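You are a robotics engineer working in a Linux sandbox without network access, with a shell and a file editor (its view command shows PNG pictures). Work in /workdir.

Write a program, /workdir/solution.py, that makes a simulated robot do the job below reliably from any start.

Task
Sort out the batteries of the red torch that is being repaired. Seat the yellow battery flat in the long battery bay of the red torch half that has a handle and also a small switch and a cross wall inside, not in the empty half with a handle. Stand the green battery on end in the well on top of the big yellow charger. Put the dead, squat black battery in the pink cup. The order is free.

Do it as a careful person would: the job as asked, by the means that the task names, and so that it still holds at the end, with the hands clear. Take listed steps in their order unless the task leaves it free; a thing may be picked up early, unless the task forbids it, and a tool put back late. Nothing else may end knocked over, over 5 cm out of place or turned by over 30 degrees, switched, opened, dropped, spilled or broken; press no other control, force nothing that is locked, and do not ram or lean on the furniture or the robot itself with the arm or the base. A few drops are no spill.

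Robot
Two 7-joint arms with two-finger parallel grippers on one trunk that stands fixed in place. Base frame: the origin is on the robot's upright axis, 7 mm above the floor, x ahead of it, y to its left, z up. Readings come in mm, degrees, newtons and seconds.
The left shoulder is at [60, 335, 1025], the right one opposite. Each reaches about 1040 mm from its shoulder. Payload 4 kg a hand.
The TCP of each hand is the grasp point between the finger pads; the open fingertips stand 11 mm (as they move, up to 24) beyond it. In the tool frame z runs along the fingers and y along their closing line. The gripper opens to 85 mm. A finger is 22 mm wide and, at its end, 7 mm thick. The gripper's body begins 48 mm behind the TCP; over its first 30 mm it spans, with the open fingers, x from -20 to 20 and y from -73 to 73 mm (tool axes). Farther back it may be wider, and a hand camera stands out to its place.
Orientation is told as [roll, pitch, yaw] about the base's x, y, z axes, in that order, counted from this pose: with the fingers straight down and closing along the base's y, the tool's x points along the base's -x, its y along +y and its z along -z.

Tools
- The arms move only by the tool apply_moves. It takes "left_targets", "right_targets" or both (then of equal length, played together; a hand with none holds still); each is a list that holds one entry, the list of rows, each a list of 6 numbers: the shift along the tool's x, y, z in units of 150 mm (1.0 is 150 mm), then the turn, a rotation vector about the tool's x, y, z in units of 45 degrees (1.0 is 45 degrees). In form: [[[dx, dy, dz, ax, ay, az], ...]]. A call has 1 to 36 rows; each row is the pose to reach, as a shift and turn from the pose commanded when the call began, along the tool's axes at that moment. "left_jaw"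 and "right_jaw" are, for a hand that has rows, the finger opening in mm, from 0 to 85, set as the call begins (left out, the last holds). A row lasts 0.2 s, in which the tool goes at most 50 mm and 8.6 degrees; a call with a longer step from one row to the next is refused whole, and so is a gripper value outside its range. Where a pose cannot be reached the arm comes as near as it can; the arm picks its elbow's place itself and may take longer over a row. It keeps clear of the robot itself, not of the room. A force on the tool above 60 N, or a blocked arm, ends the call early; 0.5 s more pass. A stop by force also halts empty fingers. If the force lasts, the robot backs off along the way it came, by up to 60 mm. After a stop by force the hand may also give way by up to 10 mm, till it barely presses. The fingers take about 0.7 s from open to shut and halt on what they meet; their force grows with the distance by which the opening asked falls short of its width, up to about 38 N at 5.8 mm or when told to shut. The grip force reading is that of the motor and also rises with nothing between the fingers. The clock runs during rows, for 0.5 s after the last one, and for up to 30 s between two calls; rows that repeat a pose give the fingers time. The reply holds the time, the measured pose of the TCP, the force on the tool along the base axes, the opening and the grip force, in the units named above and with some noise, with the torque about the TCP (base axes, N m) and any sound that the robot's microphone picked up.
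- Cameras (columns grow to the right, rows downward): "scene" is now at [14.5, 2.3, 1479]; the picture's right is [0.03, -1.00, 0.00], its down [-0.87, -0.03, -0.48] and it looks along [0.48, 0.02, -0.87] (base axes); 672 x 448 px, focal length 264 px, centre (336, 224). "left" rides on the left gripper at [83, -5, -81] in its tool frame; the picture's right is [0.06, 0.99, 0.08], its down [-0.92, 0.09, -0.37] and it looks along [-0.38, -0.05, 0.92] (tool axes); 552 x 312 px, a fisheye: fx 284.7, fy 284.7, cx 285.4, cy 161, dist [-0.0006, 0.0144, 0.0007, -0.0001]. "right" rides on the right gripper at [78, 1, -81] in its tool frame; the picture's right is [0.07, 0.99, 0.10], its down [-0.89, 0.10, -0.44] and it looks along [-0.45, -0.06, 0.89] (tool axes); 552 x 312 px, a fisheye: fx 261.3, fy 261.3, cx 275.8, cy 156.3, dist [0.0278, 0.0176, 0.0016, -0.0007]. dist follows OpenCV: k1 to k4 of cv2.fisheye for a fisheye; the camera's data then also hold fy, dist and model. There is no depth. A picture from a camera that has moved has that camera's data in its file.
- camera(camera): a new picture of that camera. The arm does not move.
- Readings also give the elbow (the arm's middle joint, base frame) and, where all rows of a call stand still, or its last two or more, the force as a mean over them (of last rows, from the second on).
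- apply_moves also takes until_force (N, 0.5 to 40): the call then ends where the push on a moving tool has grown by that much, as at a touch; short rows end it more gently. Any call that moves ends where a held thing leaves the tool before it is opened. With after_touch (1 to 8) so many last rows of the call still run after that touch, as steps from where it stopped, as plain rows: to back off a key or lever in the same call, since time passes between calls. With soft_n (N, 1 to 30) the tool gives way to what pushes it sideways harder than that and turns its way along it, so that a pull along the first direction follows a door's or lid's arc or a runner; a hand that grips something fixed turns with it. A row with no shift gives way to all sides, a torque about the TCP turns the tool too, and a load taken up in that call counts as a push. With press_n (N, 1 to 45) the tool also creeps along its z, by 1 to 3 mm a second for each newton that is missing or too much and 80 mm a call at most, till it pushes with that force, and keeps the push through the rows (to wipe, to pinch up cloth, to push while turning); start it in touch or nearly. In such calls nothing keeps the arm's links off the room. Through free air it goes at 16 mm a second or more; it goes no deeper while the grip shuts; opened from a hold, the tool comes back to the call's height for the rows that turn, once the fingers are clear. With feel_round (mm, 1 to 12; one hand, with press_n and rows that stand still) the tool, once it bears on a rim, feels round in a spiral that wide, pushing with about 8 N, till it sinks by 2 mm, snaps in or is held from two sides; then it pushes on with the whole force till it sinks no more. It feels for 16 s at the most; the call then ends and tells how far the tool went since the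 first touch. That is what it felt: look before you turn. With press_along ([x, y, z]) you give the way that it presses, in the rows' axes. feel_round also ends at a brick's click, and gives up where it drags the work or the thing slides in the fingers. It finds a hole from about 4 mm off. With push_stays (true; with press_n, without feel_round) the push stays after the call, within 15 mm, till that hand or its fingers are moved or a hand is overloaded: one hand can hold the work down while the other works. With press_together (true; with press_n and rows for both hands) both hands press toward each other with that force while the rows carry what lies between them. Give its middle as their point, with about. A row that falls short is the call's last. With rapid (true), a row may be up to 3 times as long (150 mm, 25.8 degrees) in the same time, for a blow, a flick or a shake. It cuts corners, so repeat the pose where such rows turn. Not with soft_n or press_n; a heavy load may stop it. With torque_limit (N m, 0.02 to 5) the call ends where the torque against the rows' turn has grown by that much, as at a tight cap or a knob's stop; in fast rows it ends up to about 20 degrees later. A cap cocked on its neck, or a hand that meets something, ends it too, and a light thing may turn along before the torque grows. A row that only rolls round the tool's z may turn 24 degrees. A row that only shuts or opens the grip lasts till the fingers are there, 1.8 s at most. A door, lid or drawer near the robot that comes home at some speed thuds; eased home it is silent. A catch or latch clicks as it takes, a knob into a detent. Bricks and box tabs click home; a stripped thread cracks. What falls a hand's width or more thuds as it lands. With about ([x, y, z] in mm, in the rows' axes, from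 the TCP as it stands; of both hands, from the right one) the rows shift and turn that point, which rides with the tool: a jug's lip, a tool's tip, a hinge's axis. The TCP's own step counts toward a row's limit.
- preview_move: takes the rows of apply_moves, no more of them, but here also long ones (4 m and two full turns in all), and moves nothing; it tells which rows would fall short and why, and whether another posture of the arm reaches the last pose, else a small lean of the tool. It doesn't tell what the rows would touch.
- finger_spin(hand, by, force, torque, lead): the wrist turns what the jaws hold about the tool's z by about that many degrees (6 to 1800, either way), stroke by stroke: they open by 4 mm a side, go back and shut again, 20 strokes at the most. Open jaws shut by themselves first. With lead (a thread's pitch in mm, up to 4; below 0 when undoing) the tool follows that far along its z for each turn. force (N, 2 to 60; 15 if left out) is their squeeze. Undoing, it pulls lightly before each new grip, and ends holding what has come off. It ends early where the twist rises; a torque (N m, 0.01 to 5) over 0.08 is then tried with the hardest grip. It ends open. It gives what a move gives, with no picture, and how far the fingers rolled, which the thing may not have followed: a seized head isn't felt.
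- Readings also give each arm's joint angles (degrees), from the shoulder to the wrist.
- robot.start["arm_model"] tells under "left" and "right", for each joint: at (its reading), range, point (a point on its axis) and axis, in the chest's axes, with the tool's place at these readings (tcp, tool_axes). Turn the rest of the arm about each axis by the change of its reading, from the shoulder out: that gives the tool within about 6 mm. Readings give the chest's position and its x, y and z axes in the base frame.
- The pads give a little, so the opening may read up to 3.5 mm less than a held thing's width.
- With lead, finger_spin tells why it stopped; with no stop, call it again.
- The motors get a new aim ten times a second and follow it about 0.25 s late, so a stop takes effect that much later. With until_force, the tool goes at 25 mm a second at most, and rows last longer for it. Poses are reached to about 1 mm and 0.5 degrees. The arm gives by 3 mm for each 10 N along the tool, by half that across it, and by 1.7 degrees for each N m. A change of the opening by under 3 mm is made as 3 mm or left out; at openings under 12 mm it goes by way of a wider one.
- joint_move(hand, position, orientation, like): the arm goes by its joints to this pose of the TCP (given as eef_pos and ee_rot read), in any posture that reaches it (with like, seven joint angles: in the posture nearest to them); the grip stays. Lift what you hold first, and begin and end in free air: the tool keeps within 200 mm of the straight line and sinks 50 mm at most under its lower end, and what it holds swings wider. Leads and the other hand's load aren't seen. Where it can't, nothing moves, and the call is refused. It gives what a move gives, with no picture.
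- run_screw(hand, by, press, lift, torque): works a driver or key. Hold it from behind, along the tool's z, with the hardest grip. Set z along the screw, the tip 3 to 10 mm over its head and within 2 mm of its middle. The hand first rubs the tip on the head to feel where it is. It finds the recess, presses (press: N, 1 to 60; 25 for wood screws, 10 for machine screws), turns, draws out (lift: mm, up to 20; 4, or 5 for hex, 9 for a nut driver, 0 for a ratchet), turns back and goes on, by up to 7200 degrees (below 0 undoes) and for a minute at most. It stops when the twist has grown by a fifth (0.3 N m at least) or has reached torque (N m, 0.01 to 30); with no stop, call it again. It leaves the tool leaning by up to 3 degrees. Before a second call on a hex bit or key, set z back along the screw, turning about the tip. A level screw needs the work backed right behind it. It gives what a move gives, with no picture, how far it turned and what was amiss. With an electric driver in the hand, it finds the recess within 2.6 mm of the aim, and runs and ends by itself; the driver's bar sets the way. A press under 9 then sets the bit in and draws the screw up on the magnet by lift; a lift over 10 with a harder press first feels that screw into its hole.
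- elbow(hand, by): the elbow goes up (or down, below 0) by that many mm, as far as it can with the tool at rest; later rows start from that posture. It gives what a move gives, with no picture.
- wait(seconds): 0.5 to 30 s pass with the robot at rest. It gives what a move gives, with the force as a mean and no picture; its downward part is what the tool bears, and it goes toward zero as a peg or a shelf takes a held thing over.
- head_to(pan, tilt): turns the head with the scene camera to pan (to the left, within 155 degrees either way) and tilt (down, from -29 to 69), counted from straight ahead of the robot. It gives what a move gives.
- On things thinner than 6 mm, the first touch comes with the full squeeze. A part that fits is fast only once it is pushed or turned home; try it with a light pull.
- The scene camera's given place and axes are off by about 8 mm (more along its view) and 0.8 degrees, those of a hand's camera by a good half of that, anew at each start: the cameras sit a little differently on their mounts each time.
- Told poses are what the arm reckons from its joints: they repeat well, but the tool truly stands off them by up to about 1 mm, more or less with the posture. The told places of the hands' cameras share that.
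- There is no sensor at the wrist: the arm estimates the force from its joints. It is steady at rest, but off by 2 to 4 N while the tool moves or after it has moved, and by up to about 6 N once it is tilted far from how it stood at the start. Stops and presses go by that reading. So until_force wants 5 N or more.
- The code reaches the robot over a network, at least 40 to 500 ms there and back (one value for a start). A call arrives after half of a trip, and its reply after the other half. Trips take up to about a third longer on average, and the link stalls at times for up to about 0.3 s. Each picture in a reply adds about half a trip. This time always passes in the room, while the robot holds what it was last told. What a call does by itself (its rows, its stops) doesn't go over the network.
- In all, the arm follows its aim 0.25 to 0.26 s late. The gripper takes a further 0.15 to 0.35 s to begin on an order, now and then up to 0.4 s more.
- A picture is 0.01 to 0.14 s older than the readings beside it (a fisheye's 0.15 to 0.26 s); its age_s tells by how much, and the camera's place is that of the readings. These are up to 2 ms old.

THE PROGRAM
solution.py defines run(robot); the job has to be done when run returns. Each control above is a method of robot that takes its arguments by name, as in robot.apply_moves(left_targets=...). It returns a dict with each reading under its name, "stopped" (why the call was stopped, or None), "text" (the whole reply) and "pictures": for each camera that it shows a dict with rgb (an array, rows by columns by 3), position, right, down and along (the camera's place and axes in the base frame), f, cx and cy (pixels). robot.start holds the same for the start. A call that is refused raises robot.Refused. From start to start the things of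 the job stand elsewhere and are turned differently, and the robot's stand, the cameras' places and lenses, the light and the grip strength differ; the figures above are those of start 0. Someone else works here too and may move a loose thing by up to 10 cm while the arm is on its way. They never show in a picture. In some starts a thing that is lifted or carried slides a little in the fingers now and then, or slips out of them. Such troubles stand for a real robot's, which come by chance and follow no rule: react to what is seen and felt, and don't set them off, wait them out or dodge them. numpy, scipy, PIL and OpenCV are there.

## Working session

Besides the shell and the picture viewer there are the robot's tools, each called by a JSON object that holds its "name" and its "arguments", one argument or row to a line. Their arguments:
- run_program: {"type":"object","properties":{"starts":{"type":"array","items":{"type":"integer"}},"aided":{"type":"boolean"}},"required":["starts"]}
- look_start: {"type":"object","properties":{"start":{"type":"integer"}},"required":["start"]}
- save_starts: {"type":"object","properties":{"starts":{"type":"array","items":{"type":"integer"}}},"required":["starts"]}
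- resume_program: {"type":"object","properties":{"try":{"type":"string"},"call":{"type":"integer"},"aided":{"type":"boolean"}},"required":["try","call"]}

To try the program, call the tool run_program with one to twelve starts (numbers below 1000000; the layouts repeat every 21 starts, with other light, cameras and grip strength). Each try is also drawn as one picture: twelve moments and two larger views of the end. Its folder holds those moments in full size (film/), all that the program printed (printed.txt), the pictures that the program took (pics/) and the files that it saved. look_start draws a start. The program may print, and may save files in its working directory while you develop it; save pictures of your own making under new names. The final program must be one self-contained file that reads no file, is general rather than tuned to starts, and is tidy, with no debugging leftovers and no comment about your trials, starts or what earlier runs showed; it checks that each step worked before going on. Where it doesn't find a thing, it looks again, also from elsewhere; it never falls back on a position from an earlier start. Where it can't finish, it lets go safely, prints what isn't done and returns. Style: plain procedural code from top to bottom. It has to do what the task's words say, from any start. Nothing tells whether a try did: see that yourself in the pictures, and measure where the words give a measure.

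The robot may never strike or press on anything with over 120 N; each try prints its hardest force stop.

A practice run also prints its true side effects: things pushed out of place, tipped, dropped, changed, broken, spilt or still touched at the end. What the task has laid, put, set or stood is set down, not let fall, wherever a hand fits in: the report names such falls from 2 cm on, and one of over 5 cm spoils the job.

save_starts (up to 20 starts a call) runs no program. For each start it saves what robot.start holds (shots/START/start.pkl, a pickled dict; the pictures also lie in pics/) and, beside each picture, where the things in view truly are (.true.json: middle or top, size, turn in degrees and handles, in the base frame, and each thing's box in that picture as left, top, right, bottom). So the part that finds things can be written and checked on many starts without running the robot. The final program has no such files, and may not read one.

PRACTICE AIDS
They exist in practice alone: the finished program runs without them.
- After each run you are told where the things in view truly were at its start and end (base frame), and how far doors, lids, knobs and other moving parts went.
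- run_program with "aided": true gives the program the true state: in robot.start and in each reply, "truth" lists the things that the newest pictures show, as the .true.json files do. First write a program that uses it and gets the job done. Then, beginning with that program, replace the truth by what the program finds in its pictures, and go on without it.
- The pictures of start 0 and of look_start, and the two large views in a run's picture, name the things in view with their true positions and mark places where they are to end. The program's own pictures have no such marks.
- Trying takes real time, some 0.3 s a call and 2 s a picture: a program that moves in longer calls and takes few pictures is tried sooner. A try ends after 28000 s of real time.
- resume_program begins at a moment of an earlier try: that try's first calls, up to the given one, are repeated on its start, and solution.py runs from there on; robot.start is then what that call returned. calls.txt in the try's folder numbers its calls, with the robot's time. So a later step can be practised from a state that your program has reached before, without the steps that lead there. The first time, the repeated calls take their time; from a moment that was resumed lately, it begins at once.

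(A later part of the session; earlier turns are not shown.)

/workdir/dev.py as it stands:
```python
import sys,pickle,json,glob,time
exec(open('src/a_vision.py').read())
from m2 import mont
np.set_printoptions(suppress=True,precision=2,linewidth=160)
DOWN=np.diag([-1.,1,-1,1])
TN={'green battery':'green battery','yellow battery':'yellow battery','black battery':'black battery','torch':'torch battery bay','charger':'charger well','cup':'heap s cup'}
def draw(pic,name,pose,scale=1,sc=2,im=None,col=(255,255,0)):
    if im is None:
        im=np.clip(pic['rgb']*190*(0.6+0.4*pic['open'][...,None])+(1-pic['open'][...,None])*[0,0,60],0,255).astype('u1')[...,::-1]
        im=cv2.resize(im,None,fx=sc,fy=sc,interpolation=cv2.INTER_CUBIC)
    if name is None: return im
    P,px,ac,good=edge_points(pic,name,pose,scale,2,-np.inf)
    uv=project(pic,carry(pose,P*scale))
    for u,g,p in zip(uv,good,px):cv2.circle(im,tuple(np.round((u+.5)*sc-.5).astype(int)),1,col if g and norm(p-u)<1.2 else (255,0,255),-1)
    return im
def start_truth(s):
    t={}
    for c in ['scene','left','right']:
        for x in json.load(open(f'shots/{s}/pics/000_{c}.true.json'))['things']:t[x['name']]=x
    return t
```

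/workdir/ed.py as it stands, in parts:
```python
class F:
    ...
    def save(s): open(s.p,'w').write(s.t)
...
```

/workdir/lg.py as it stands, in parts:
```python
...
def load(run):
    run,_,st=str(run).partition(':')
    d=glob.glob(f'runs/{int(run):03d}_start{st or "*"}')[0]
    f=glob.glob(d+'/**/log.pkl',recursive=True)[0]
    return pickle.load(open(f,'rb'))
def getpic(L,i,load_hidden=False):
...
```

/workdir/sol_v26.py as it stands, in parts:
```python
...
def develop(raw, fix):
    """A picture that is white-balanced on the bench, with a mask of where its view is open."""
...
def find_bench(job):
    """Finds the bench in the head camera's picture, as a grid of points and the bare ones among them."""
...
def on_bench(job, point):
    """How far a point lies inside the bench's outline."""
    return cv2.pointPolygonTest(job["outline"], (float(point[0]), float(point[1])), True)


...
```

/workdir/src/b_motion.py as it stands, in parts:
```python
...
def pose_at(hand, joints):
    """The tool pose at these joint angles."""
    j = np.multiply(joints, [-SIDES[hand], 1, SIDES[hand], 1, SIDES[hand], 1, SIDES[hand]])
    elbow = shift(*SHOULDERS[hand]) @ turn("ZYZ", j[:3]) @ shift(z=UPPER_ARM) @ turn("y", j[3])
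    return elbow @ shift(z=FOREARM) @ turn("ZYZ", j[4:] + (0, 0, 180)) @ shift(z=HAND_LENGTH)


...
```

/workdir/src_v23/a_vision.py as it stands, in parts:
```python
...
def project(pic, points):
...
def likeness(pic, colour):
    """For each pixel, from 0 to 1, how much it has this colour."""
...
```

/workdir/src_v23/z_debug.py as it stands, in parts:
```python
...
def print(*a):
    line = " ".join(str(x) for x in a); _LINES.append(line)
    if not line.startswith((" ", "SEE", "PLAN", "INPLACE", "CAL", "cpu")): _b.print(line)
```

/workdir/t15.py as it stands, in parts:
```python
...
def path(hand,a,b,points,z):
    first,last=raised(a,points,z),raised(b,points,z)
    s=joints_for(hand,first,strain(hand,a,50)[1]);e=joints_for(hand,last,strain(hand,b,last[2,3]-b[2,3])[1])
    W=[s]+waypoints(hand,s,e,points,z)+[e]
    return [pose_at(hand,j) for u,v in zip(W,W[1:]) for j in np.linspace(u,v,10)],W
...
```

View /tmp/v76.png

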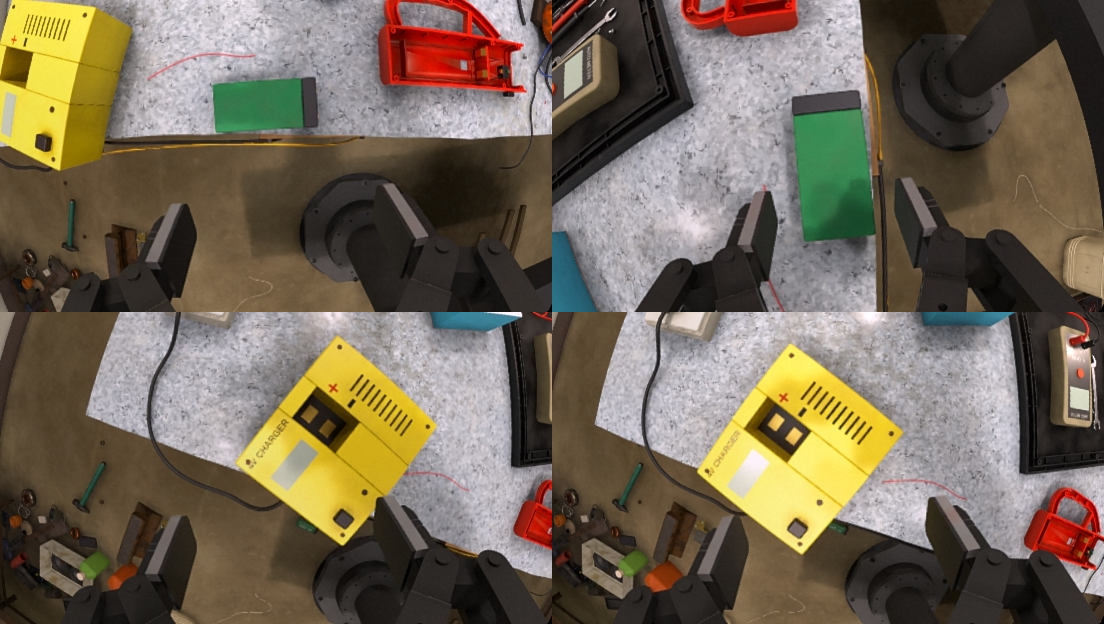

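```bash
cd /workdir && cat src/z_debug.py; cat mk.sh; cat lg.py; cat ev.sh; cat pr.sh; cat ed.py; ls shots | tr '\n' ' '; ls runs | tr '\n' ' '
```

```text
# ---- development logging
import pickle as _pk, sys as _sys, time as _time, traceback as _tb
np.set_printoptions(suppress=True, precision=1, linewidth=200)
_LOG = {"pics": [], "calls": [], "focus": ()}
def _d(v):
    if isinstance(v, np.ndarray) and v.shape == (4, 4):
        i = int(np.argmax(abs(v[2, :3])))
        return f"<{v[:3,3]} yaw{heading(v[:3, 0 if i else 2]):.1f} up{'xyz'[i]}{'+' if v[2,i]>0 else '-'} lean{np.degrees(np.arccos(min(1,abs(v[2,i])))):.1f}>"
    if isinstance(v, np.ndarray) and v.dtype == bool: return f"{v.sum()}/{len(v)}"
    if isinstance(v, (float, np.floating)): return f"{v:.3g}"
    if isinstance(v, tuple): return "(" + ", ".join(_d(x) for x in v) + ")"
    if isinstance(v, dict): return "{" + ", ".join(f"{k}:{_d(x)}" for k, x in v.items()) + "}"
    return str(v)
def _wrap(fn, after):
    f = globals()[fn]
    def g(*a, **k):
        r = f(*a, **k)
        after(r, *a, **k)
        return r
    globals()[fn] = g
def _stack():
    f, o = _sys._getframe(), []
    while f:
        if f.f_code.co_filename == _stack.__code__.co_filename and f.f_code.co_name[0] not in "_<" and f.f_code.co_name not in ("g", "run", "sort_battery"): o.append(f.f_code.co_name)
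        f = f.f_back
    return o
def _a_follow(r, job, hand, poses, jaw=None, **k):
    R = job["reply"]; st = _stack()
    if not r or not (set(st) & {"calibrate", "view_spot", "park"}):
        print(f"  mv c{_LOG['n']} t{R['t']} {'<'.join(st[:2])} {hand[0]} {poses[-1][:3,3]} e{tool_pose(job,hand)[:3,3]-poses[-1][:3,3]} {apart(tool_pose(job,hand),poses[-1])[1]:.1f} j{np.array(R[hand+'_joint angles']).astype(int)} F{R[hand+'_force']} w{R[hand+'_grip_width']} {'' if r else 'FALSE'} {(R['stopped'] or '').replace('the force on the tool changed by as much as was asked','TOUCH').split('; the commanded')[0]} {[(k,v) for k,v in R.items() if 'sound' in k or 'hear' in k or 'micro' in k] or ''}")
def _a_pic(r, job, camera):
    r["id"] = len(_LOG["pics"]); raw = dict(_LOG["last"]["pictures"][camera])
    _LOG["pics"].append(dict(camera=camera, raw=raw, tool=tool_pose(job, camera) if camera in HANDS else None, opening=opening_of(job, camera) if camera in HANDS else None, held=dict(job["held"]), joints=job["reply"].get(camera + "_joint angles"), stack=_stack(), things=dict(job["things"]), truth=_LOG["last"].get("truth")))
    if _LOG["last"].get("truth") and _LOG["focus"] and "view_spot" not in _stack():
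        print("     truth", r["id"], "; ".join(f"{t['name'][:7]} {np.array(t.get('centre',t.get('top'))).astype(int)} {t['yaw']:.0f} {t.get('tilt','')}" for t in _LOG["last"]["truth"] if t["name"] in _LOG["focus"]))
def _a_fit(r, pics, name, start, *a, **k):
    st = _stack()
    _LOG["shares"] = _LOG.get("shares", []) + [f'{r[2].sum()}/{len(r[2])}'] if st[0] in ("still_there", "measure_hold") else []
    if st[0] == "is_in_place" and share_of(r[2]) > 0.55:
        print(f"   fit {st[0]} {name} pics{[p['id'] for p in pics]} {_d(r)} d{r[0][:3,3]-start[:3,3]} r{rotvec(r[0]@inv(start))}")
def _a_place(r, job, name):
    extra = ""
    if name[0] == "b":
        P = patch(job["things"]["cup"]["pose"], (-10, -10, 36), (10, 10, 36)); V = job["views"]["cup"]
        extra = _d((colour_at(V, "black", P), colour_at(V, "pink", P), brightness_at(V, P)))
    print("INPLACE", name, r, extra)
_wrap("follow", _a_follow); _wrap("take_picture", _a_pic); _wrap("fit_edges", _a_fit); _wrap("is_in_place", _a_place)
_wrap("solve_mounts", lambda r, views, z: print("CAL", z, _d(r), f"{r[0]:.2f}", [np.round(v[0]["fix"], 2).tolist() for v in views]))
_wrap("recognise", lambda r, job, pics, name, spot, guess=None: (print("SEE", name, [p["id"] for p in pics], spot, _d(r)), _LOG["calls"].append((name, [p["id"] for p in pics], spot, guess, r))))
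_wrap("choose_plan", lambda r, job, name, target, *a: print("PLAN", _d(r)))
_wrap("swing", lambda r, job, hand, goal, joints: _a_follow(r, job, hand, [goal]) or (abs(joints - job["reply"][hand+"_joint angles"]).max() > 25 and print("   LIKE", joints.astype(int), job["reply"][hand+"_joint angles"])))
_st, _mh = still_there, measure_hold
def _w_st(job, pic, name):
    a = job["things"][name]["pose"]; _LOG["shares"] = []; r = _st(job, pic, name); b = job["things"][name]["pose"]
    print(f"   THERE {name} p{pic['id']} {r} {' '.join(_LOG['shares'][:7])} d{b[:3,3]-a[:3,3]} r{rotvec(b@inv(a))[2]:.1f} {_d(b)}"); return r
def _w_mh(job, plan, pic):
    a = job["held"][plan["hand"]][1]; _LOG["shares"] = []; r = _mh(job, plan, pic); b = job["held"][plan["hand"]][1]
    print(f"   HOLD {plan['name']} p{pic['id']} {r} {' '.join(_LOG['shares'][:7])} d{b[:3,3]-a[:3,3]} r{rotvec(b@inv(a))} {_d(tool_pose(job, plan['hand']) @ b)}"); return r
still_there, measure_hold = _w_st, _w_mh
_sb = sort_battery
def sort_battery(job, name):
    _LOG["focus"] = (name, {"g": "charger well", "b": "heap s cup", "y": "torch battery bay"}[name[0]]); _LOG["job"] = job
    return _sb(job, name)
_run = run
class _Proxy:
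    def __init__(s, r): s._r = r; s.start = r.start; s.Refused = r.Refused
    def __getattr__(s, n):
        def call(**k):
            _LOG["n"] = _LOG.get("n", 0) + 1
            try: r = getattr(s._r, n)(**k)
            except s.Refused as e:
                print("REFUSED", n, e); _LOG["last"] = {"text": "refused"}; raise
            _LOG["last"] = r
            return r
        return call
def run(robot):
    t = _time.process_time()
    try: _run(_Proxy(robot))
    finally:
        job = {k: v for k, v in _LOG.pop("job", {}).items() if k not in ("robot", "views", "scene", "survey")}
        _pk.dump(dict(_LOG, job=job), open("log.pkl", "wb"))
        print("cpu", round(_time.process_time() - t))
        open("full.txt", "w").write("\n".join(_LINES) + "\n")
_LINES = []
import builtins as _b
def print(*a):
    line = " ".join(str(x) for x in a); _LINES.append(line)
    if not line.startswith((" ", "SEE", "PLAN", "INPLACE", "CAL", "cpu")): _b.print(line)
cat src/a_vision.py src/b_motion.py src/c_job.py > solution.py
[ "$1" = dbg ] && cat src/z_debug.py >> solution.py
[ -n "$2" ] && cat $2 >> solution.py
python3 -c "exec(open('solution.py').read())"
import os
os.environ['OMP_NUM_THREADS']='1';os.environ['OPENBLAS_NUM_THREADS']='1'
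exec(open('dev.py').read())
exec(open('src/b_motion.py').read()); exec(open('src/c_job.py').read())
def load(run):
    run,_,st=str(run).partition(':')
    d=glob.glob(f'runs/{int(run):03d}_start{st or "*"}')[0]
    f=glob.glob(d+'/**/log.pkl',recursive=True)[0]
    return pickle.load(open(f,'rb'))
def getpic(L,i,load_hidden=False):
    e=L['pics'][i]
    pic=develop(e['raw'],L['job']['fix'][e['camera']].copy())
    if e['tool'] is not None: hide_fingers(pic,e['tool'],e['opening'])
    if load_hidden and e['camera'] in e['held']:
        name,hold=e['held'][e['camera']]; half=SHAPES[name]['half']+2.5
        paint(pic["open"], project(pic, patch(e['tool'] @ hold, -half, half)), 0)
    pic['id']=i
    return pic
def show(L,i,sc=2,gain=1):
    e=L['pics'][i];pic=getpic(L,i)
    im=draw(dict(pic,rgb=np.maximum(pic['rgb'],0)**0.7*gain),None,None,sc=sc)
    nxt=L['pics'][min(i+1,len(L['pics'])-1)]
    for n,t in e['things'].items():
        if e['camera'] in e['held'] and e['held'][e['camera']][0]==n:
            draw(pic,n,e['tool']@e['held'][e['camera']][1],t['scale'],sc,im)
        else: draw(pic,n,t['pose'],t['scale'],sc,im)
    cv2.putText(im,f"{i} {e['stack'][:2]}",(3,14),0,.45,(255,255,0),1)
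    return im
if sys.argv[0]=='lg.py':
    L=load(sys.argv[1]); sc=float(sys.argv[2])
    ims=[show(L,int(i),sc) for i in sys.argv[3:]]
    mont(ims,'v/a.png',min(len(ims),2 if sc>1.1 else 3))
# usage: ev.sh run : unusual events
for d in runs/$(printf %03d $1)_*; do echo "== $d"; grep -E "FALSE|REFUSED|LIKE|THERE.*False|^[^ ]" $d/full.txt | grep -vE "^(SEE|PLAN|INPLACE|CAL|Done|cpu|The .* slipped)" | grep -vE "lower<put_on_bench.*e\[.* [0-7]\.[0-9 ]\].*TOUCH" | sed -E 's/stopped( in row [0-9]+)? \((left|right) hand\): //; s/the held thing left the tool/LOST/; s/ j\[[^]]*\]//; s/ F\[[^]]*\]//; s/FALSE//' | cut -c1-130; done
# usage: pr.sh run start [extra filter]
f=$(find runs/$(printf %03d $1)_start$2 -name full.txt)
if [ "$3" = all ]; then cut -c1-240 $f; else grep -E "^[^ ]|THERE|LIKE|HOLD|FALSE|truth|fit " $f | cut -c1-220; fi
class F:
    def __init__(s,p): s.p='src/'+p+'.py'; s.t=open(s.p).read()
    def rep(s,a,b,new):
        i=s.t.index(a); j=s.t.index(b,i+1) if b else len(s.t); s.t=s.t[:i]+new+s.t[j:]; s.save()
    def sub(s,a,b,n=1):
        assert s.t.count(a)>=1,a
        assert n==0 or s.t.count(a)==n,(a,s.t.count(a)); s.t=s.t.replace(a,b); s.save()
    def save(s): open(s.p,'w').write(s.t)
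A,B,C,Z=F('a_vision'),F('b_motion'),F('c_job'),F('z_debug')
0 1 10 11 12 13 14 15 16 17 18 19 2 3 4 5 6 7 8 9 002_start1 003_start0 004_start0 005_start0 005_start21 006_start1 007_start1 008_start1 008_start2 008_start3 008_start4 009_start1 009_start2 009_start3 010_start1 010_start2 011_start1 012_start1 013_start1 013_start2 013_start3 014_start1 014_start10 014_start4 014_start5 014_start6 014_start7 014_start8 014_start9 015_start11 015_start12 015_start13 015_start14 015_start15 015_start16 015_start17 015_start18 015_start19 016_start26 016_start27 016_start32 016_start35 016_start36 016_start37 016_start38 016_start39 017_start26 018_start22 018_start23 019_start24 019_start25 019_start28 019_start29 019_start30 019_start31 019_start33 019_start34 019_start40 019_start42 020_start29 021_start33 022_start43 022_start46 022_start49 022_start53 023_start44 023_start45 023_start47 023_start48 023_start50 023_start51 023_start52 023_start54 023_start55 023_start56 023_start57 023_start58 024_start50 025_start59 025_start60 025_start61 025_start63 025_start64 025_start65 025_start66 025_start67 025_start68 025_start69 025_start70 025_start71 026_start20 026_start72 026_start73 026_start74 026_start75 026_start76 026_start77 026_start78 026_start79 026_start80 026_start81 026_start82 
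```

```bash
cd /workdir && cat > t20.py <<'EOF'
import pickle, json, glob, numpy as np, importlib.util, os
spec=importlib.util.spec_from_file_location('s','sol_v26.py'); S=importlib.util.module_from_spec(spec); spec.loader.exec_module(S)
for st in sorted(int(d) for d in os.listdir('shots') if d.isdigit()):
    s=pickle.load(open(f'shots/{st}/start.pkl','rb'))
    T={}
    for f in glob.glob(f'shots/{st}/pics/*.true.json'):
        j=json.load(open(f))
        for t in (j if isinstance(j,list) else j.get('things',j)):
            T[t['name']]=t
    if st==0: print(T['green battery'])
    def pos(n):
        t=T.get(n)
        return None if t is None else np.array(t.get('middle',t.get('top')))
    job={'bench':pos('green battery')[2]-15,'scene':S.develop(s['pictures']['scene'],np.zeros(6))}
    S.find_bench(job)
    print(st,[ (n[:6], None if pos(n) is None else round(S.on_bench(job,pos(n)))) for n in ('green battery','charger well','yellow battery','torch battery bay','black battery','heap s cup')])
EOF
python3 t20.py
```

```text
{'name': 'green battery', 'centre': [510.0, 346.0, 768.0], 'size': [95.0, 44.0, 30.0], 'yaw': 98.0, 'tilt': 0, 'foot_top_z': [753.0, 783.0], 'box': [354, 161, 416, 196]}Traceback (most recent call last):
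  File "/workdir/t20.py", line 14, in <module>
    job={'bench':pos('green battery')[2]-15,'scene':S.develop(s['pictures']['scene'],np.zeros(6))}
                 ~~~~~~~~~~~~~~~~~~~~^^^
IndexError: too many indices for array: array is 0-dimensional, but 1 were indexed
```

```bash
cd /workdir && sed -i "s/t.get('middle',/t.get('centre',/" t20.py && python3 t20.py
cat > t21.py <<'EOF'
exec(open('lg.py').read())
import re
for d in sorted(glob.glob('runs/0*')):
    if int(d[5:8])<14 or not os.path.exists(d+'/full.txt'): continue
    lines=open(d+'/full.txt').read().split('\n')
    L=None
    for i,l in enumerate(lines):
        m=re.match(r'The (\w+ battery) slipped',l)
        if not m: continue
        if L is None: L=pickle.load(open(d+'/log.pkl','rb'))
        mv=[x for x in lines[:i] if x.startswith('  mv')][-1]
        g=re.search(r' (\S+) [lr] \[([^\]]*)\] e\[([^\]]*)\]',mv)
        p=np.array(g[2].split(),float)+np.array(g[3].split(),float)
        land=None
        for x in lines[i:]:
            k=re.match(r'SEE '+m[1]+r'.*\((0\.\d+|1), <\[([^\]]*)\]',x)
            if k and float(k[1])>0.6: land=np.array(k[2].split(),float); break
        J=L['job']
        ob=lambda q: round(on_bench(J,q)) if 'outline' in J else None
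        print(d[5:],m[1][:3],g[1],'h',round(p[2]-J['bench']),'edge',ob(p),'->',None if land is None else ((land-p)[:2].round(),ob(land)))
EOF
python3 t21.py
```

```text
{'name': 'green battery', 'centre': [510.0, 346.0, 768.0], 'size': [95.0, 44.0, 30.0], 'yaw': 98.0, 'tilt': 0, 'foot_top_z': [753.0, 783.0], 'box': [354, 161, 416, 196]}
0 [('green ', 250), ('charge', 195), ('yellow', 511), ('torch ', 352), ('black ', 482), ('heap s', 623)]
1 [('green ', 80), ('charge', 112), ('yellow', 99), ('torch ', 82), ('black ', 42), ('heap s', 108)]
2 [('green ', 23), ('charge', 91), ('yellow', 89), ('torch ', 68), ('black ', 32), ('heap s', 62)]
3 [('green ', 54), ('charge', 137), ('yellow', 119), ('torch ', 96), ('black ', 63), ('heap s', 98)]
4 [('green ', 59), ('charge', None), ('yellow', 87), ('torch ', 72), ('black ', 29), ('heap s', 76)]
5 [('green ', 81), ('charge', None), ('yellow', 105), ('torch ', 23), ('black ', 49), ('heap s', 85)]
6 [('green ', 51), ('charge', 97), ('yellow', 91), ('torch ', 73), ('black ', 34), ('heap s', 61)]
7 [('green ', 57), ('charge', 81), ('yellow', 98), ('torch ', 36), ('black ', 43), ('heap s', 99)]
8 [('green ', 77), ('charge', 88), ('yellow', 108), ('torch ', 87), ('black ', 51), ('heap s', 78)]
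9 [('green ', 101), ('charge', None), ('yellow', 170), ('torch ', 132), ('black ', 117), ('heap s', 179)]
10 [('green ', 82), ('charge', 147), ('yellow', 112), ('torch ', 100), ('black ', 55), ('heap s', 61)]
11 [('green ', 63), ('charge', None), ('yellow', 105), ('torch ', 84), ('black ', 48), ('heap s', 111)]
12 [('green ', 60), ('charge', 167), ('yellow', 114), ('torch ', 96), ('black ', 57), ('heap s', 131)]
13 [('green ', 193), ('charge', None), ('yellow', 417), ('torch ', 292), ('black ', 380), ('heap s', 451)]
14 [('green ', 266), ('charge', 186), ('yellow', 480), ('torch ', 328), ('black ', 449), ('heap s', 581)]
15 [('green ', 73), ('charge', 109), ('yellow', 97), ('torch ', 80), ('black ', 40), ('heap s', 90)]
16 [('green ', 78), ('charge', 124), ('yellow', 141), ('torch ', 95), ('black ', 89), ('heap s', 138)]
17 [('green ', 62), ('charge', 112), ('yellow', 81), ('torch ', 64), ('black ', 24), ('heap s', 70)]
18 [('green ', 65), ('charge', 92), ('yellow', 89), ('torch ', 72), ('black ', 31), ('heap s', 102)]
19 [('green ', 91), ('charge', 98), ('yellow', 121), ('torch ', 101), ('black ', 64), ('heap s', 128)]
014_start6 yel go<cross h 138 edge 84 -> (array([  7., -10.]), 91)
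014_start6 bla go<cross h 82 edge 41 -> (array([-15.,   1.]), 26)
014_start9 gre go<cross h 132 edge 56 -> (array([26., -9.]), 81)
014_start9 gre go<cross h 196 edge 224 -> (array([-24.,  71.]), 207)
015_start11 yel go<cross h 159 edge 97 -> (array([ 7., -5.]), 104)
015_start12 gre go<cross h 131 edge 92 -> (array([-24.,  -4.]), 67)
015_start14 gre go<cross h 97 edge 37 -> (array([23.,  6.]), 60)
015_start14 gre go<cross h 91 edge 28 -> (array([28., -1.]), 55)
015_start14 gre go<cross h 133 edge 24 -> (array([23.,  6.]), 48)
015_start14 bla go<cross h 163 edge 45 -> (array([-16.,  -6.]), 28)
015_start15 gre go<cross h 119 edge 43 -> (array([32., -2.]), 74)
015_start15 bla go<cross h 82 edge 53 -> (array([-12.,   4.]), 42)
015_start16 gre go<cross h 124 edge 32 -> (array([27.,  7.]), 60)
015_start16 yel cross<travel h 189 edge 100 -> (array([ 25., 626.]), 179)
015_start16 bla go<cross h 145 edge 48 -> (array([-15.,   0.]), 33)
015_start16 bla go<cross h 168 edge 34 -> (array([342., 664.]), 436)
015_start19 gre go<cross h 128 edge 66 -> (array([24.,  2.]), 90)
015_start19 yel go<cross h 129 edge 120 -> (array([ 4., -1.]), 124)
016_start26 yel go<cross h 137 edge 102 -> (array([ 8., -6.]), 110)
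016_start26 bla go<cross h 82 edge 58 -> (array([-7.,  4.]), 51)
016_start26 bla cross<travel h 98 edge 64 -> (array([ -4., -29.]), 57)
016_start27 gre go<cross h 131 edge 32 -> (array([13., -9.]), 46)
016_start35 yel go<cross h 126 edge 100 -> (array([3., 0.]), 102)
016_start35 yel go<cross h 148 edge 98 -> (array([ 4., -1.]), 102)
016_start35 bla go<cross h 80 edge 54 -> (array([-8.,  0.]), 46)
016_start38 gre cross<travel h 158 edge 97 -> (array([-12., -20.]), 84)
016_start38 yel go<cross h 129 edge 99 -> (array([ 7., -1.]), 106)
016_start38 yel go<cross h 132 edge 99 -> (array([ 8., -2.]), 107)
019_start24 bla go<cross h 81 edge 49 -> (array([-13.,   1.]), 36)
019_start28 gre go<cross h 125 edge 31 -> (array([28.,  6.]), 59)
019_start33 gre go<cross h 126 edge 150 -> (array([-24.,  -9.]), 125)
019_start33 yel cross<travel h 173 edge 195 -> (array([-4., -7.]), 192)
022_start53 yel go<cross h 134 edge 95 -> (array([19., -4.]), 115)
022_start53 yel go<cross h 134 edge 94 -> (array([18., -4.]), 112)
022_start53 bla go<cross h 159 edge 88 -> (array([2., 1.]), 90)
023_start44 gre go<cross h 131 edge 31 -> (array([ -6., -18.]), 26)
023_start47 yel go<cross h 131 edge 110 -> (array([ 9., -0.]), 119)
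023_start50 yel go<cross h 157 edge 89 -> (array([19., -8.]), 108)
023_start51 gre go<cross h 126 edge 65 -> (array([24., -5.]), 88)
023_start54 yel go<cross h 138 edge 115 -> (array([ 4., -2.]), 118)
023_start54 yel go<cross h 133 edge 111 -> (array([ 7., -0.]), 119)
023_start54 bla go<cross h 81 edge 71 -> (array([-13.,   0.]), 59)
023_start55 yel go<cross h 137 edge 113 -> (array([ 7., -2.]), 120)
023_start55 yel go<cross h 168 edge 112 -> (array([ 5., -2.]), 117)
023_start56 bla go<cross h 81 edge 44 -> (array([-10.,  -0.]), 34)
023_start56 bla go<cross h 82 edge 42 -> (array([-9.,  1.]), 33)
025_start59 bla go<cross h 80 edge 56 -> (array([-7.,  1.]), 49)
025_start63 gre go<cross h 116 edge 46 -> (array([-3., 33.]), 44)
025_start63 gre go<cross h 115 edge 47 -> (array([-4., 33.]), 44)
025_start63 gre go<cross h 116 edge 47 -> (array([-4., 34.]), 44)
025_start63 bla go<cross h 81 edge 61 -> (array([-10.,   2.]), 51)
025_start63 bla go<cross h 167 edge 100 -> (array([-10.,  22.]), 91)
025_start65 yel go<cross h 169 edge 92 -> (array([ 3., -2.]), 95)
025_start65 bla go<cross h 163 edge 82 -> (array([-0., -1.]), 82)
025_start68 yel go<cross h 141 edge 101 -> (array([18., -2.]), 118)
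025_start68 bla go<cross h 139 edge 87 -> (array([-1.,  1.]), 86)
```

```bash
cd /workdir && cat > t22.py <<'EOF'
exec(open('lg.py').read())
import re
lo=int(sys.argv[1])
for d in sorted(glob.glob('runs/0*')):
    if int(d[5:8])<lo or not os.path.exists(d+'/full.txt'): continue
    lines=open(d+'/full.txt').read().split('\n')
    J=pickle.load(open(d+'/log.pkl','rb'))['job']
    if 'outline' not in J: continue
    held=False; out=[]; prev={}
    for l in lines:
        if l.startswith('PLAN') and 'name:' in l: nm=re.search(r'name:(\w)',l)[1]
        if 'slipped' in l or 'set_jaw<let_go' in l:
            if held and len(tr)>12: out.append(f"{nm} {tr[0]:.0f}>{min(tr):.0f}>{tr[-1]:.0f} h{max(hs):.0f}")
            held=False
        if not l.startswith('  mv'): continue
        g=re.search(r' (\S+) ([lr]) \[.* j\[([^\]]*)\]',l)
        hand={'l':'left','r':'right'}[g[2]]; j=np.array(g[3].split(),float); j+=np.sign(j)*.5
        if held:
            for q in np.linspace(prev[hand],j,9):
                P=pose_at(hand,q); tr.append(on_bench(J,P[:,3])); hs.append(P[2,3]-J['bench'])
        prev[hand]=j
        if 'set_jaw<take_up' in l: held=True; tr=[]; hs=[]
    print(d[5:],' | '.join(out))
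EOF
python3 t22.py 19
```

```text
019_start24 g 11>11>125 h194 | y 96>78>84 h168 | b 41>41>77 h101 | b 81>71>71 h169
019_start25 g 38>27>134 h187 | y 112>91>97 h179 | b 71>65>88 h101 | b 94>92>115 h171
019_start28 g 30>29>85 h188 | y 91>41>41 h192 | b 50>50>81 h100 | b 93>92>101 h172
019_start29 g 66>57>92 h191 | y 111>97>103 h190 | b 73>70>86 h101 | b 88>88>98 h169
019_start30 g 4>-7>186 h195 | y 93>71>77 h170 | b 45>45>83 h102 | b 97>88>88 h169
019_start31 g 40>35>133 h200 | y 94>82>84 h174 | b 40>39>80 h100 | b 81>37>39 h166
019_start33 g 158>151>211 h190 | y 194>194>196 h176 | b 147>141>148 h103 | b 143>143>227 h165
019_start34 g 28>28>74 h187 | y 99>75>82 h178 | b 53>53>84 h98 | b 98>73>73 h168
019_start40 g 72>65>89 h200 | y 125>103>112 h176 | b 79>72>89 h103 | b 89>89>140 h163
019_start42 g 43>43>97 h188 | y 101>86>93 h183 | b 56>54>84 h100 | b 96>96>119 h165
021_start33 y 129>126>141 h196 | b 113>102>104 h98 | b 109>103>180 h172
022_start43 g 47>8>118 h237 | y 106>81>92 h175 | b 61>61>83 h97 | b 91>80>126 h168
022_start46 g 18>5>110 h237 | y 44>44>58 h184 | b 14>14>64 h95 | b 72>42>50 h172
022_start49 g 20>15>70 h226 | y 81>-12>27 h201 | b 38>38>65 h97 | b 77>77>87 h167
022_start53 g 43>30>35 h205 | g 41>33>210 h194 | y 105>92>94 h175 | b 63>59>80 h97 | b 90>88>120 h165
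023_start44 g 31>26>100 h190 | y 96>68>72 h166 | b 48>44>81 h99 | b 85>65>71 h169
023_start45 g -6>-6>109 h192 | y 81>68>70 h169 | b 40>40>79 h99 | b 90>68>68 h169
023_start47 g 71>71>141 h193 | y 114>34>37 h174 | y 37>31>36 h181 | b 66>66>85 h99 | b 96>88>88 h168
023_start48 g 26>17>88 h186 | y 98>83>93 h187 | b 53>53>85 h100 | b 93>79>81 h166
023_start50 g 53>46>81 h193 | y 81>81>82 h184 | b 62>62>84 h99 | b 96>78>80 h168
023_start51 g 50>50>203 h192 | y 121>93>95 h179 | b 64>64>94 h103 | b 94>94>111 h162
023_start52 g 33>25>114 h198 | y 85>72>85 h173 | b 48>47>86 h96 | b 89>50>52 h165
023_start54 g 90>90>162 h189 | y 115>91>98 h181 | b 65>59>84 h98 | b 91>91>140 h172
023_start55 g 41>39>88 h184 | y 109>90>90 h183 | b 65>65>82 h98 | b 84>84>99 h169
023_start56 g 32>29>64 h191 | y 86>75>83 h174 | b 35>34>76 h98 | b 80>80>102 h170
023_start57 g 38>37>102 h198 | y 107>90>96 h187 | b 67>67>79 h96 | b 82>81>118 h172
023_start58 g 78>72>158 h201 | y 109>109>110 h182 | b 84>81>84 h98 | b 98>96>111 h168
025_start59 g 80>76>111 h193 | y 82>74>80 h182 | b 55>55>81 h99 | b 95>95>98 h164
025_start60 g 33>29>82 h189 | y 95>82>83 h181 | b 61>61>82 h96 | b 95>87>126 h169
025_start61 g 501>346>348 h193 | y 605>556>558 h189 | b 577>574>577 h101 | b 580>503>504 h167
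025_start63 g 50>49>102 h191 | y 114>86>90 h177 | b 56>56>86 h100 | b 93>74>76 h105 | b 93>92>125 h169
025_start64 g 38>32>103 h190 | y 95>79>82 h184 | b 40>40>82 h96 | b 88>88>102 h168
025_start65 g 27>27>95 h193 | y 96>81>82 h173 | b 58>57>74 h99 | b 81>73>73 h163
025_start66 g 330>308>315 h194 | y 558>458>458 h168 | b 521>513>522 h99 | b 523>488>488 h164
025_start67 g 16>6>116 h191 | y 68>63>70 h184 | b 42>36>79 h100 | b 87>77>86 h172
025_start68 g 69>69>132 h187 | y 102>30>33 h182 | b 75>68>75 h97 | b 84>84>106 h169
025_start69 g 40>29>102 h191 | y 86>86>97 h188 | b 65>65>75 h102 | b 86>82>90 h166
025_start70 g 38>35>84 h189 | y 87>42>50 h193 | b 53>48>78 h98 | b 85>85>97 h162
025_start71 g 59>51>87 h189 | y 102>85>94 h189 | b 61>60>84 h97 | b 92>80>82 h169
```

```bash
cd /workdir && grep -n "def likeness" -A42 src/a_vision.py; grep -n "def develop" -A25 src/a_vision.py; cat > t23.py <<'EOF'
exec(open('lg.py').read())
ims=[]
for r in sys.argv[1:]:
    L=load(r); pic=getpic(L,0); J={'bench':L['job']['bench'],'scene':pic}
    grid,bare=find_bench(J)
    im=L['pics'][0]['raw']['rgb'].copy(); lk=likeness(pic,'bench')>0.5
    im2=im.copy(); im2[lk]=(0,255,255)
    o=J['outline'][:,0]; px=project(pic,np.c_[o,np.full(len(o),J['bench'])]).astype(np.int32)
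    cv2.polylines(im2,[px],True,(255,0,0),2); ims+=[im,im2]
from PIL import Image
Image.fromarray(np.vstack([np.hstack(ims[i:i+2]) for i in range(0,len(ims),2)])).save('/tmp/o.png')
EOF
python3 t23.py 19:33 25:61 25:66
```

```text
224:def likeness(pic, colour):
225-    """For each pixel, from 0 to 1, how much it has this colour."""
226-    if colour not in pic:
227-        rgb = cv2.GaussianBlur(pic["rgb"], (0, 0), 1.0 if colour in ("pink", "bench") else 0.5)
228-        hue, sat, value = cv2.split(cv2.cvtColor(rgb, cv2.COLOR_RGB2HSV))
229-        if colour == "yellow":
230-            like = ramp(abs(wrap(hue - 53)), 22, 15) * ramp(sat, 0.3, 0.5) * ramp(sat * value, 0.17, 0.3)
231-        elif colour == "glossy yellow":
232-            glare = ramp(abs(wrap(hue - 63)), 28, 20) * ramp(sat, 0.08, 0.2) * ramp(value, 0.85, 0.97)
233-            like = np.maximum(likeness(pic, "yellow"), glare)
234-        elif colour == "green":
235-            like = ramp(abs(wrap(hue - 138)), 48, 35) * ramp(sat, 0.14, 0.28) * ramp(sat * value, 0.03, 0.07)
236-        elif colour == "red":
237-            like = ramp(abs(wrap(hue + 4)), 28, 19) * ramp(sat, 0.28, 0.48) * ramp(sat * value, 0.1, 0.2)
238-        elif colour == "pink":
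239-            like = (ramp(abs(wrap(hue + 5)), 45, 30) * ramp(sat, 0.05, 0.1) * ramp(sat, 0.5, 0.38)
240-                    * ramp(value, 0.1, 0.25))
241-        elif colour == "black":
242-            like = ramp(value, 0.55, 0.38) * ramp(sat * value, 0.1, 0.05)
243-        else:
244-            like = ramp(sat, 0.3, 0.2) * ramp(value, 0.35, 0.5)
245-        pic[colour] = like.astype(np.float32)
246-    return pic[colour]
247-
248-
249-def mean_at(pics, image_of, points):
250-    """Mean of a quantity over points of the room, as far as the pictures show them."""
251-    total, count = 0.0, 0.0
252-    for pic in pics:
253-        pixels = project(pic, points)[None]
254-        shown = resample(pic["open"], pixels)
255-        total += (resample(image_of(pic), pixels) * shown).sum()
256-        count += shown.sum()
257-    return total / count if count > 0.2 * len(points) else np.nan
258-
259-
260-def colour_at(pics, colour, points):
261-    return mean_at(pics, lambda pic: likeness(pic, colour), points)
262-
263-
264-def brightness_at(pics, points):
265-    return mean_at(pics, lambda pic: pic["rgb"].max(2), points)
266-
205:def develop(raw, fix):
206-    """A picture that is white-balanced on the bench, with a mask of where its view is open."""
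207-    rgb = np.asarray(raw["rgb"], np.float32)
208-    soft = cv2.GaussianBlur(rgb, (0, 0), 2)[::3, ::3].reshape(-1, 3) + 1
209-    pale = soft[soft.min(1) >= np.percentile(soft.min(1), 85)]
210-    white = np.median(pale / pale.mean(1, keepdims=True), 0) * np.median(pale.mean(1))
211-    return dict(raw, fix=fix, position=np.array(raw["position"], float), rgb=(rgb / white).astype(np.float32),
212-                open=np.ones(rgb.shape[:2], np.float32))
213-
214-
215-def hide_fingers(pic, tool, opening):
216-    tip, pad = fingertip(opening), opening / 2
217-    parts = [((-13, pad - 1.5, tip - 40), (13, pad + 10, tip + 2)),
218-             ((-20, pad - 3, -45), (20, pad + 36, tip - 37)),
219-             ((-20, pad + 10, -70), (20, 76, -35))]
220-    for side, (low, high) in itertools.product((-1, 1), parts):
221-        paint(pic["open"], project(pic, carry(tool, corners(low, high) * (1, side, 1))), 0)
222-
223-
224-def likeness(pic, colour):
225-    """For each pixel, from 0 to 1, how much it has this colour."""
226-    if colour not in pic:
227-        rgb = cv2.GaussianBlur(pic["rgb"], (0, 0), 1.0 if colour in ("pink", "bench") else 0.5)
228-        hue, sat, value = cv2.split(cv2.cvtColor(rgb, cv2.COLOR_RGB2HSV))
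229-        if colour == "yellow":
230-            like = ramp(abs(wrap(hue - 53)), 22, 15) * ramp(sat, 0.3, 0.5) * ramp(sat * value, 0.17, 0.3)
```

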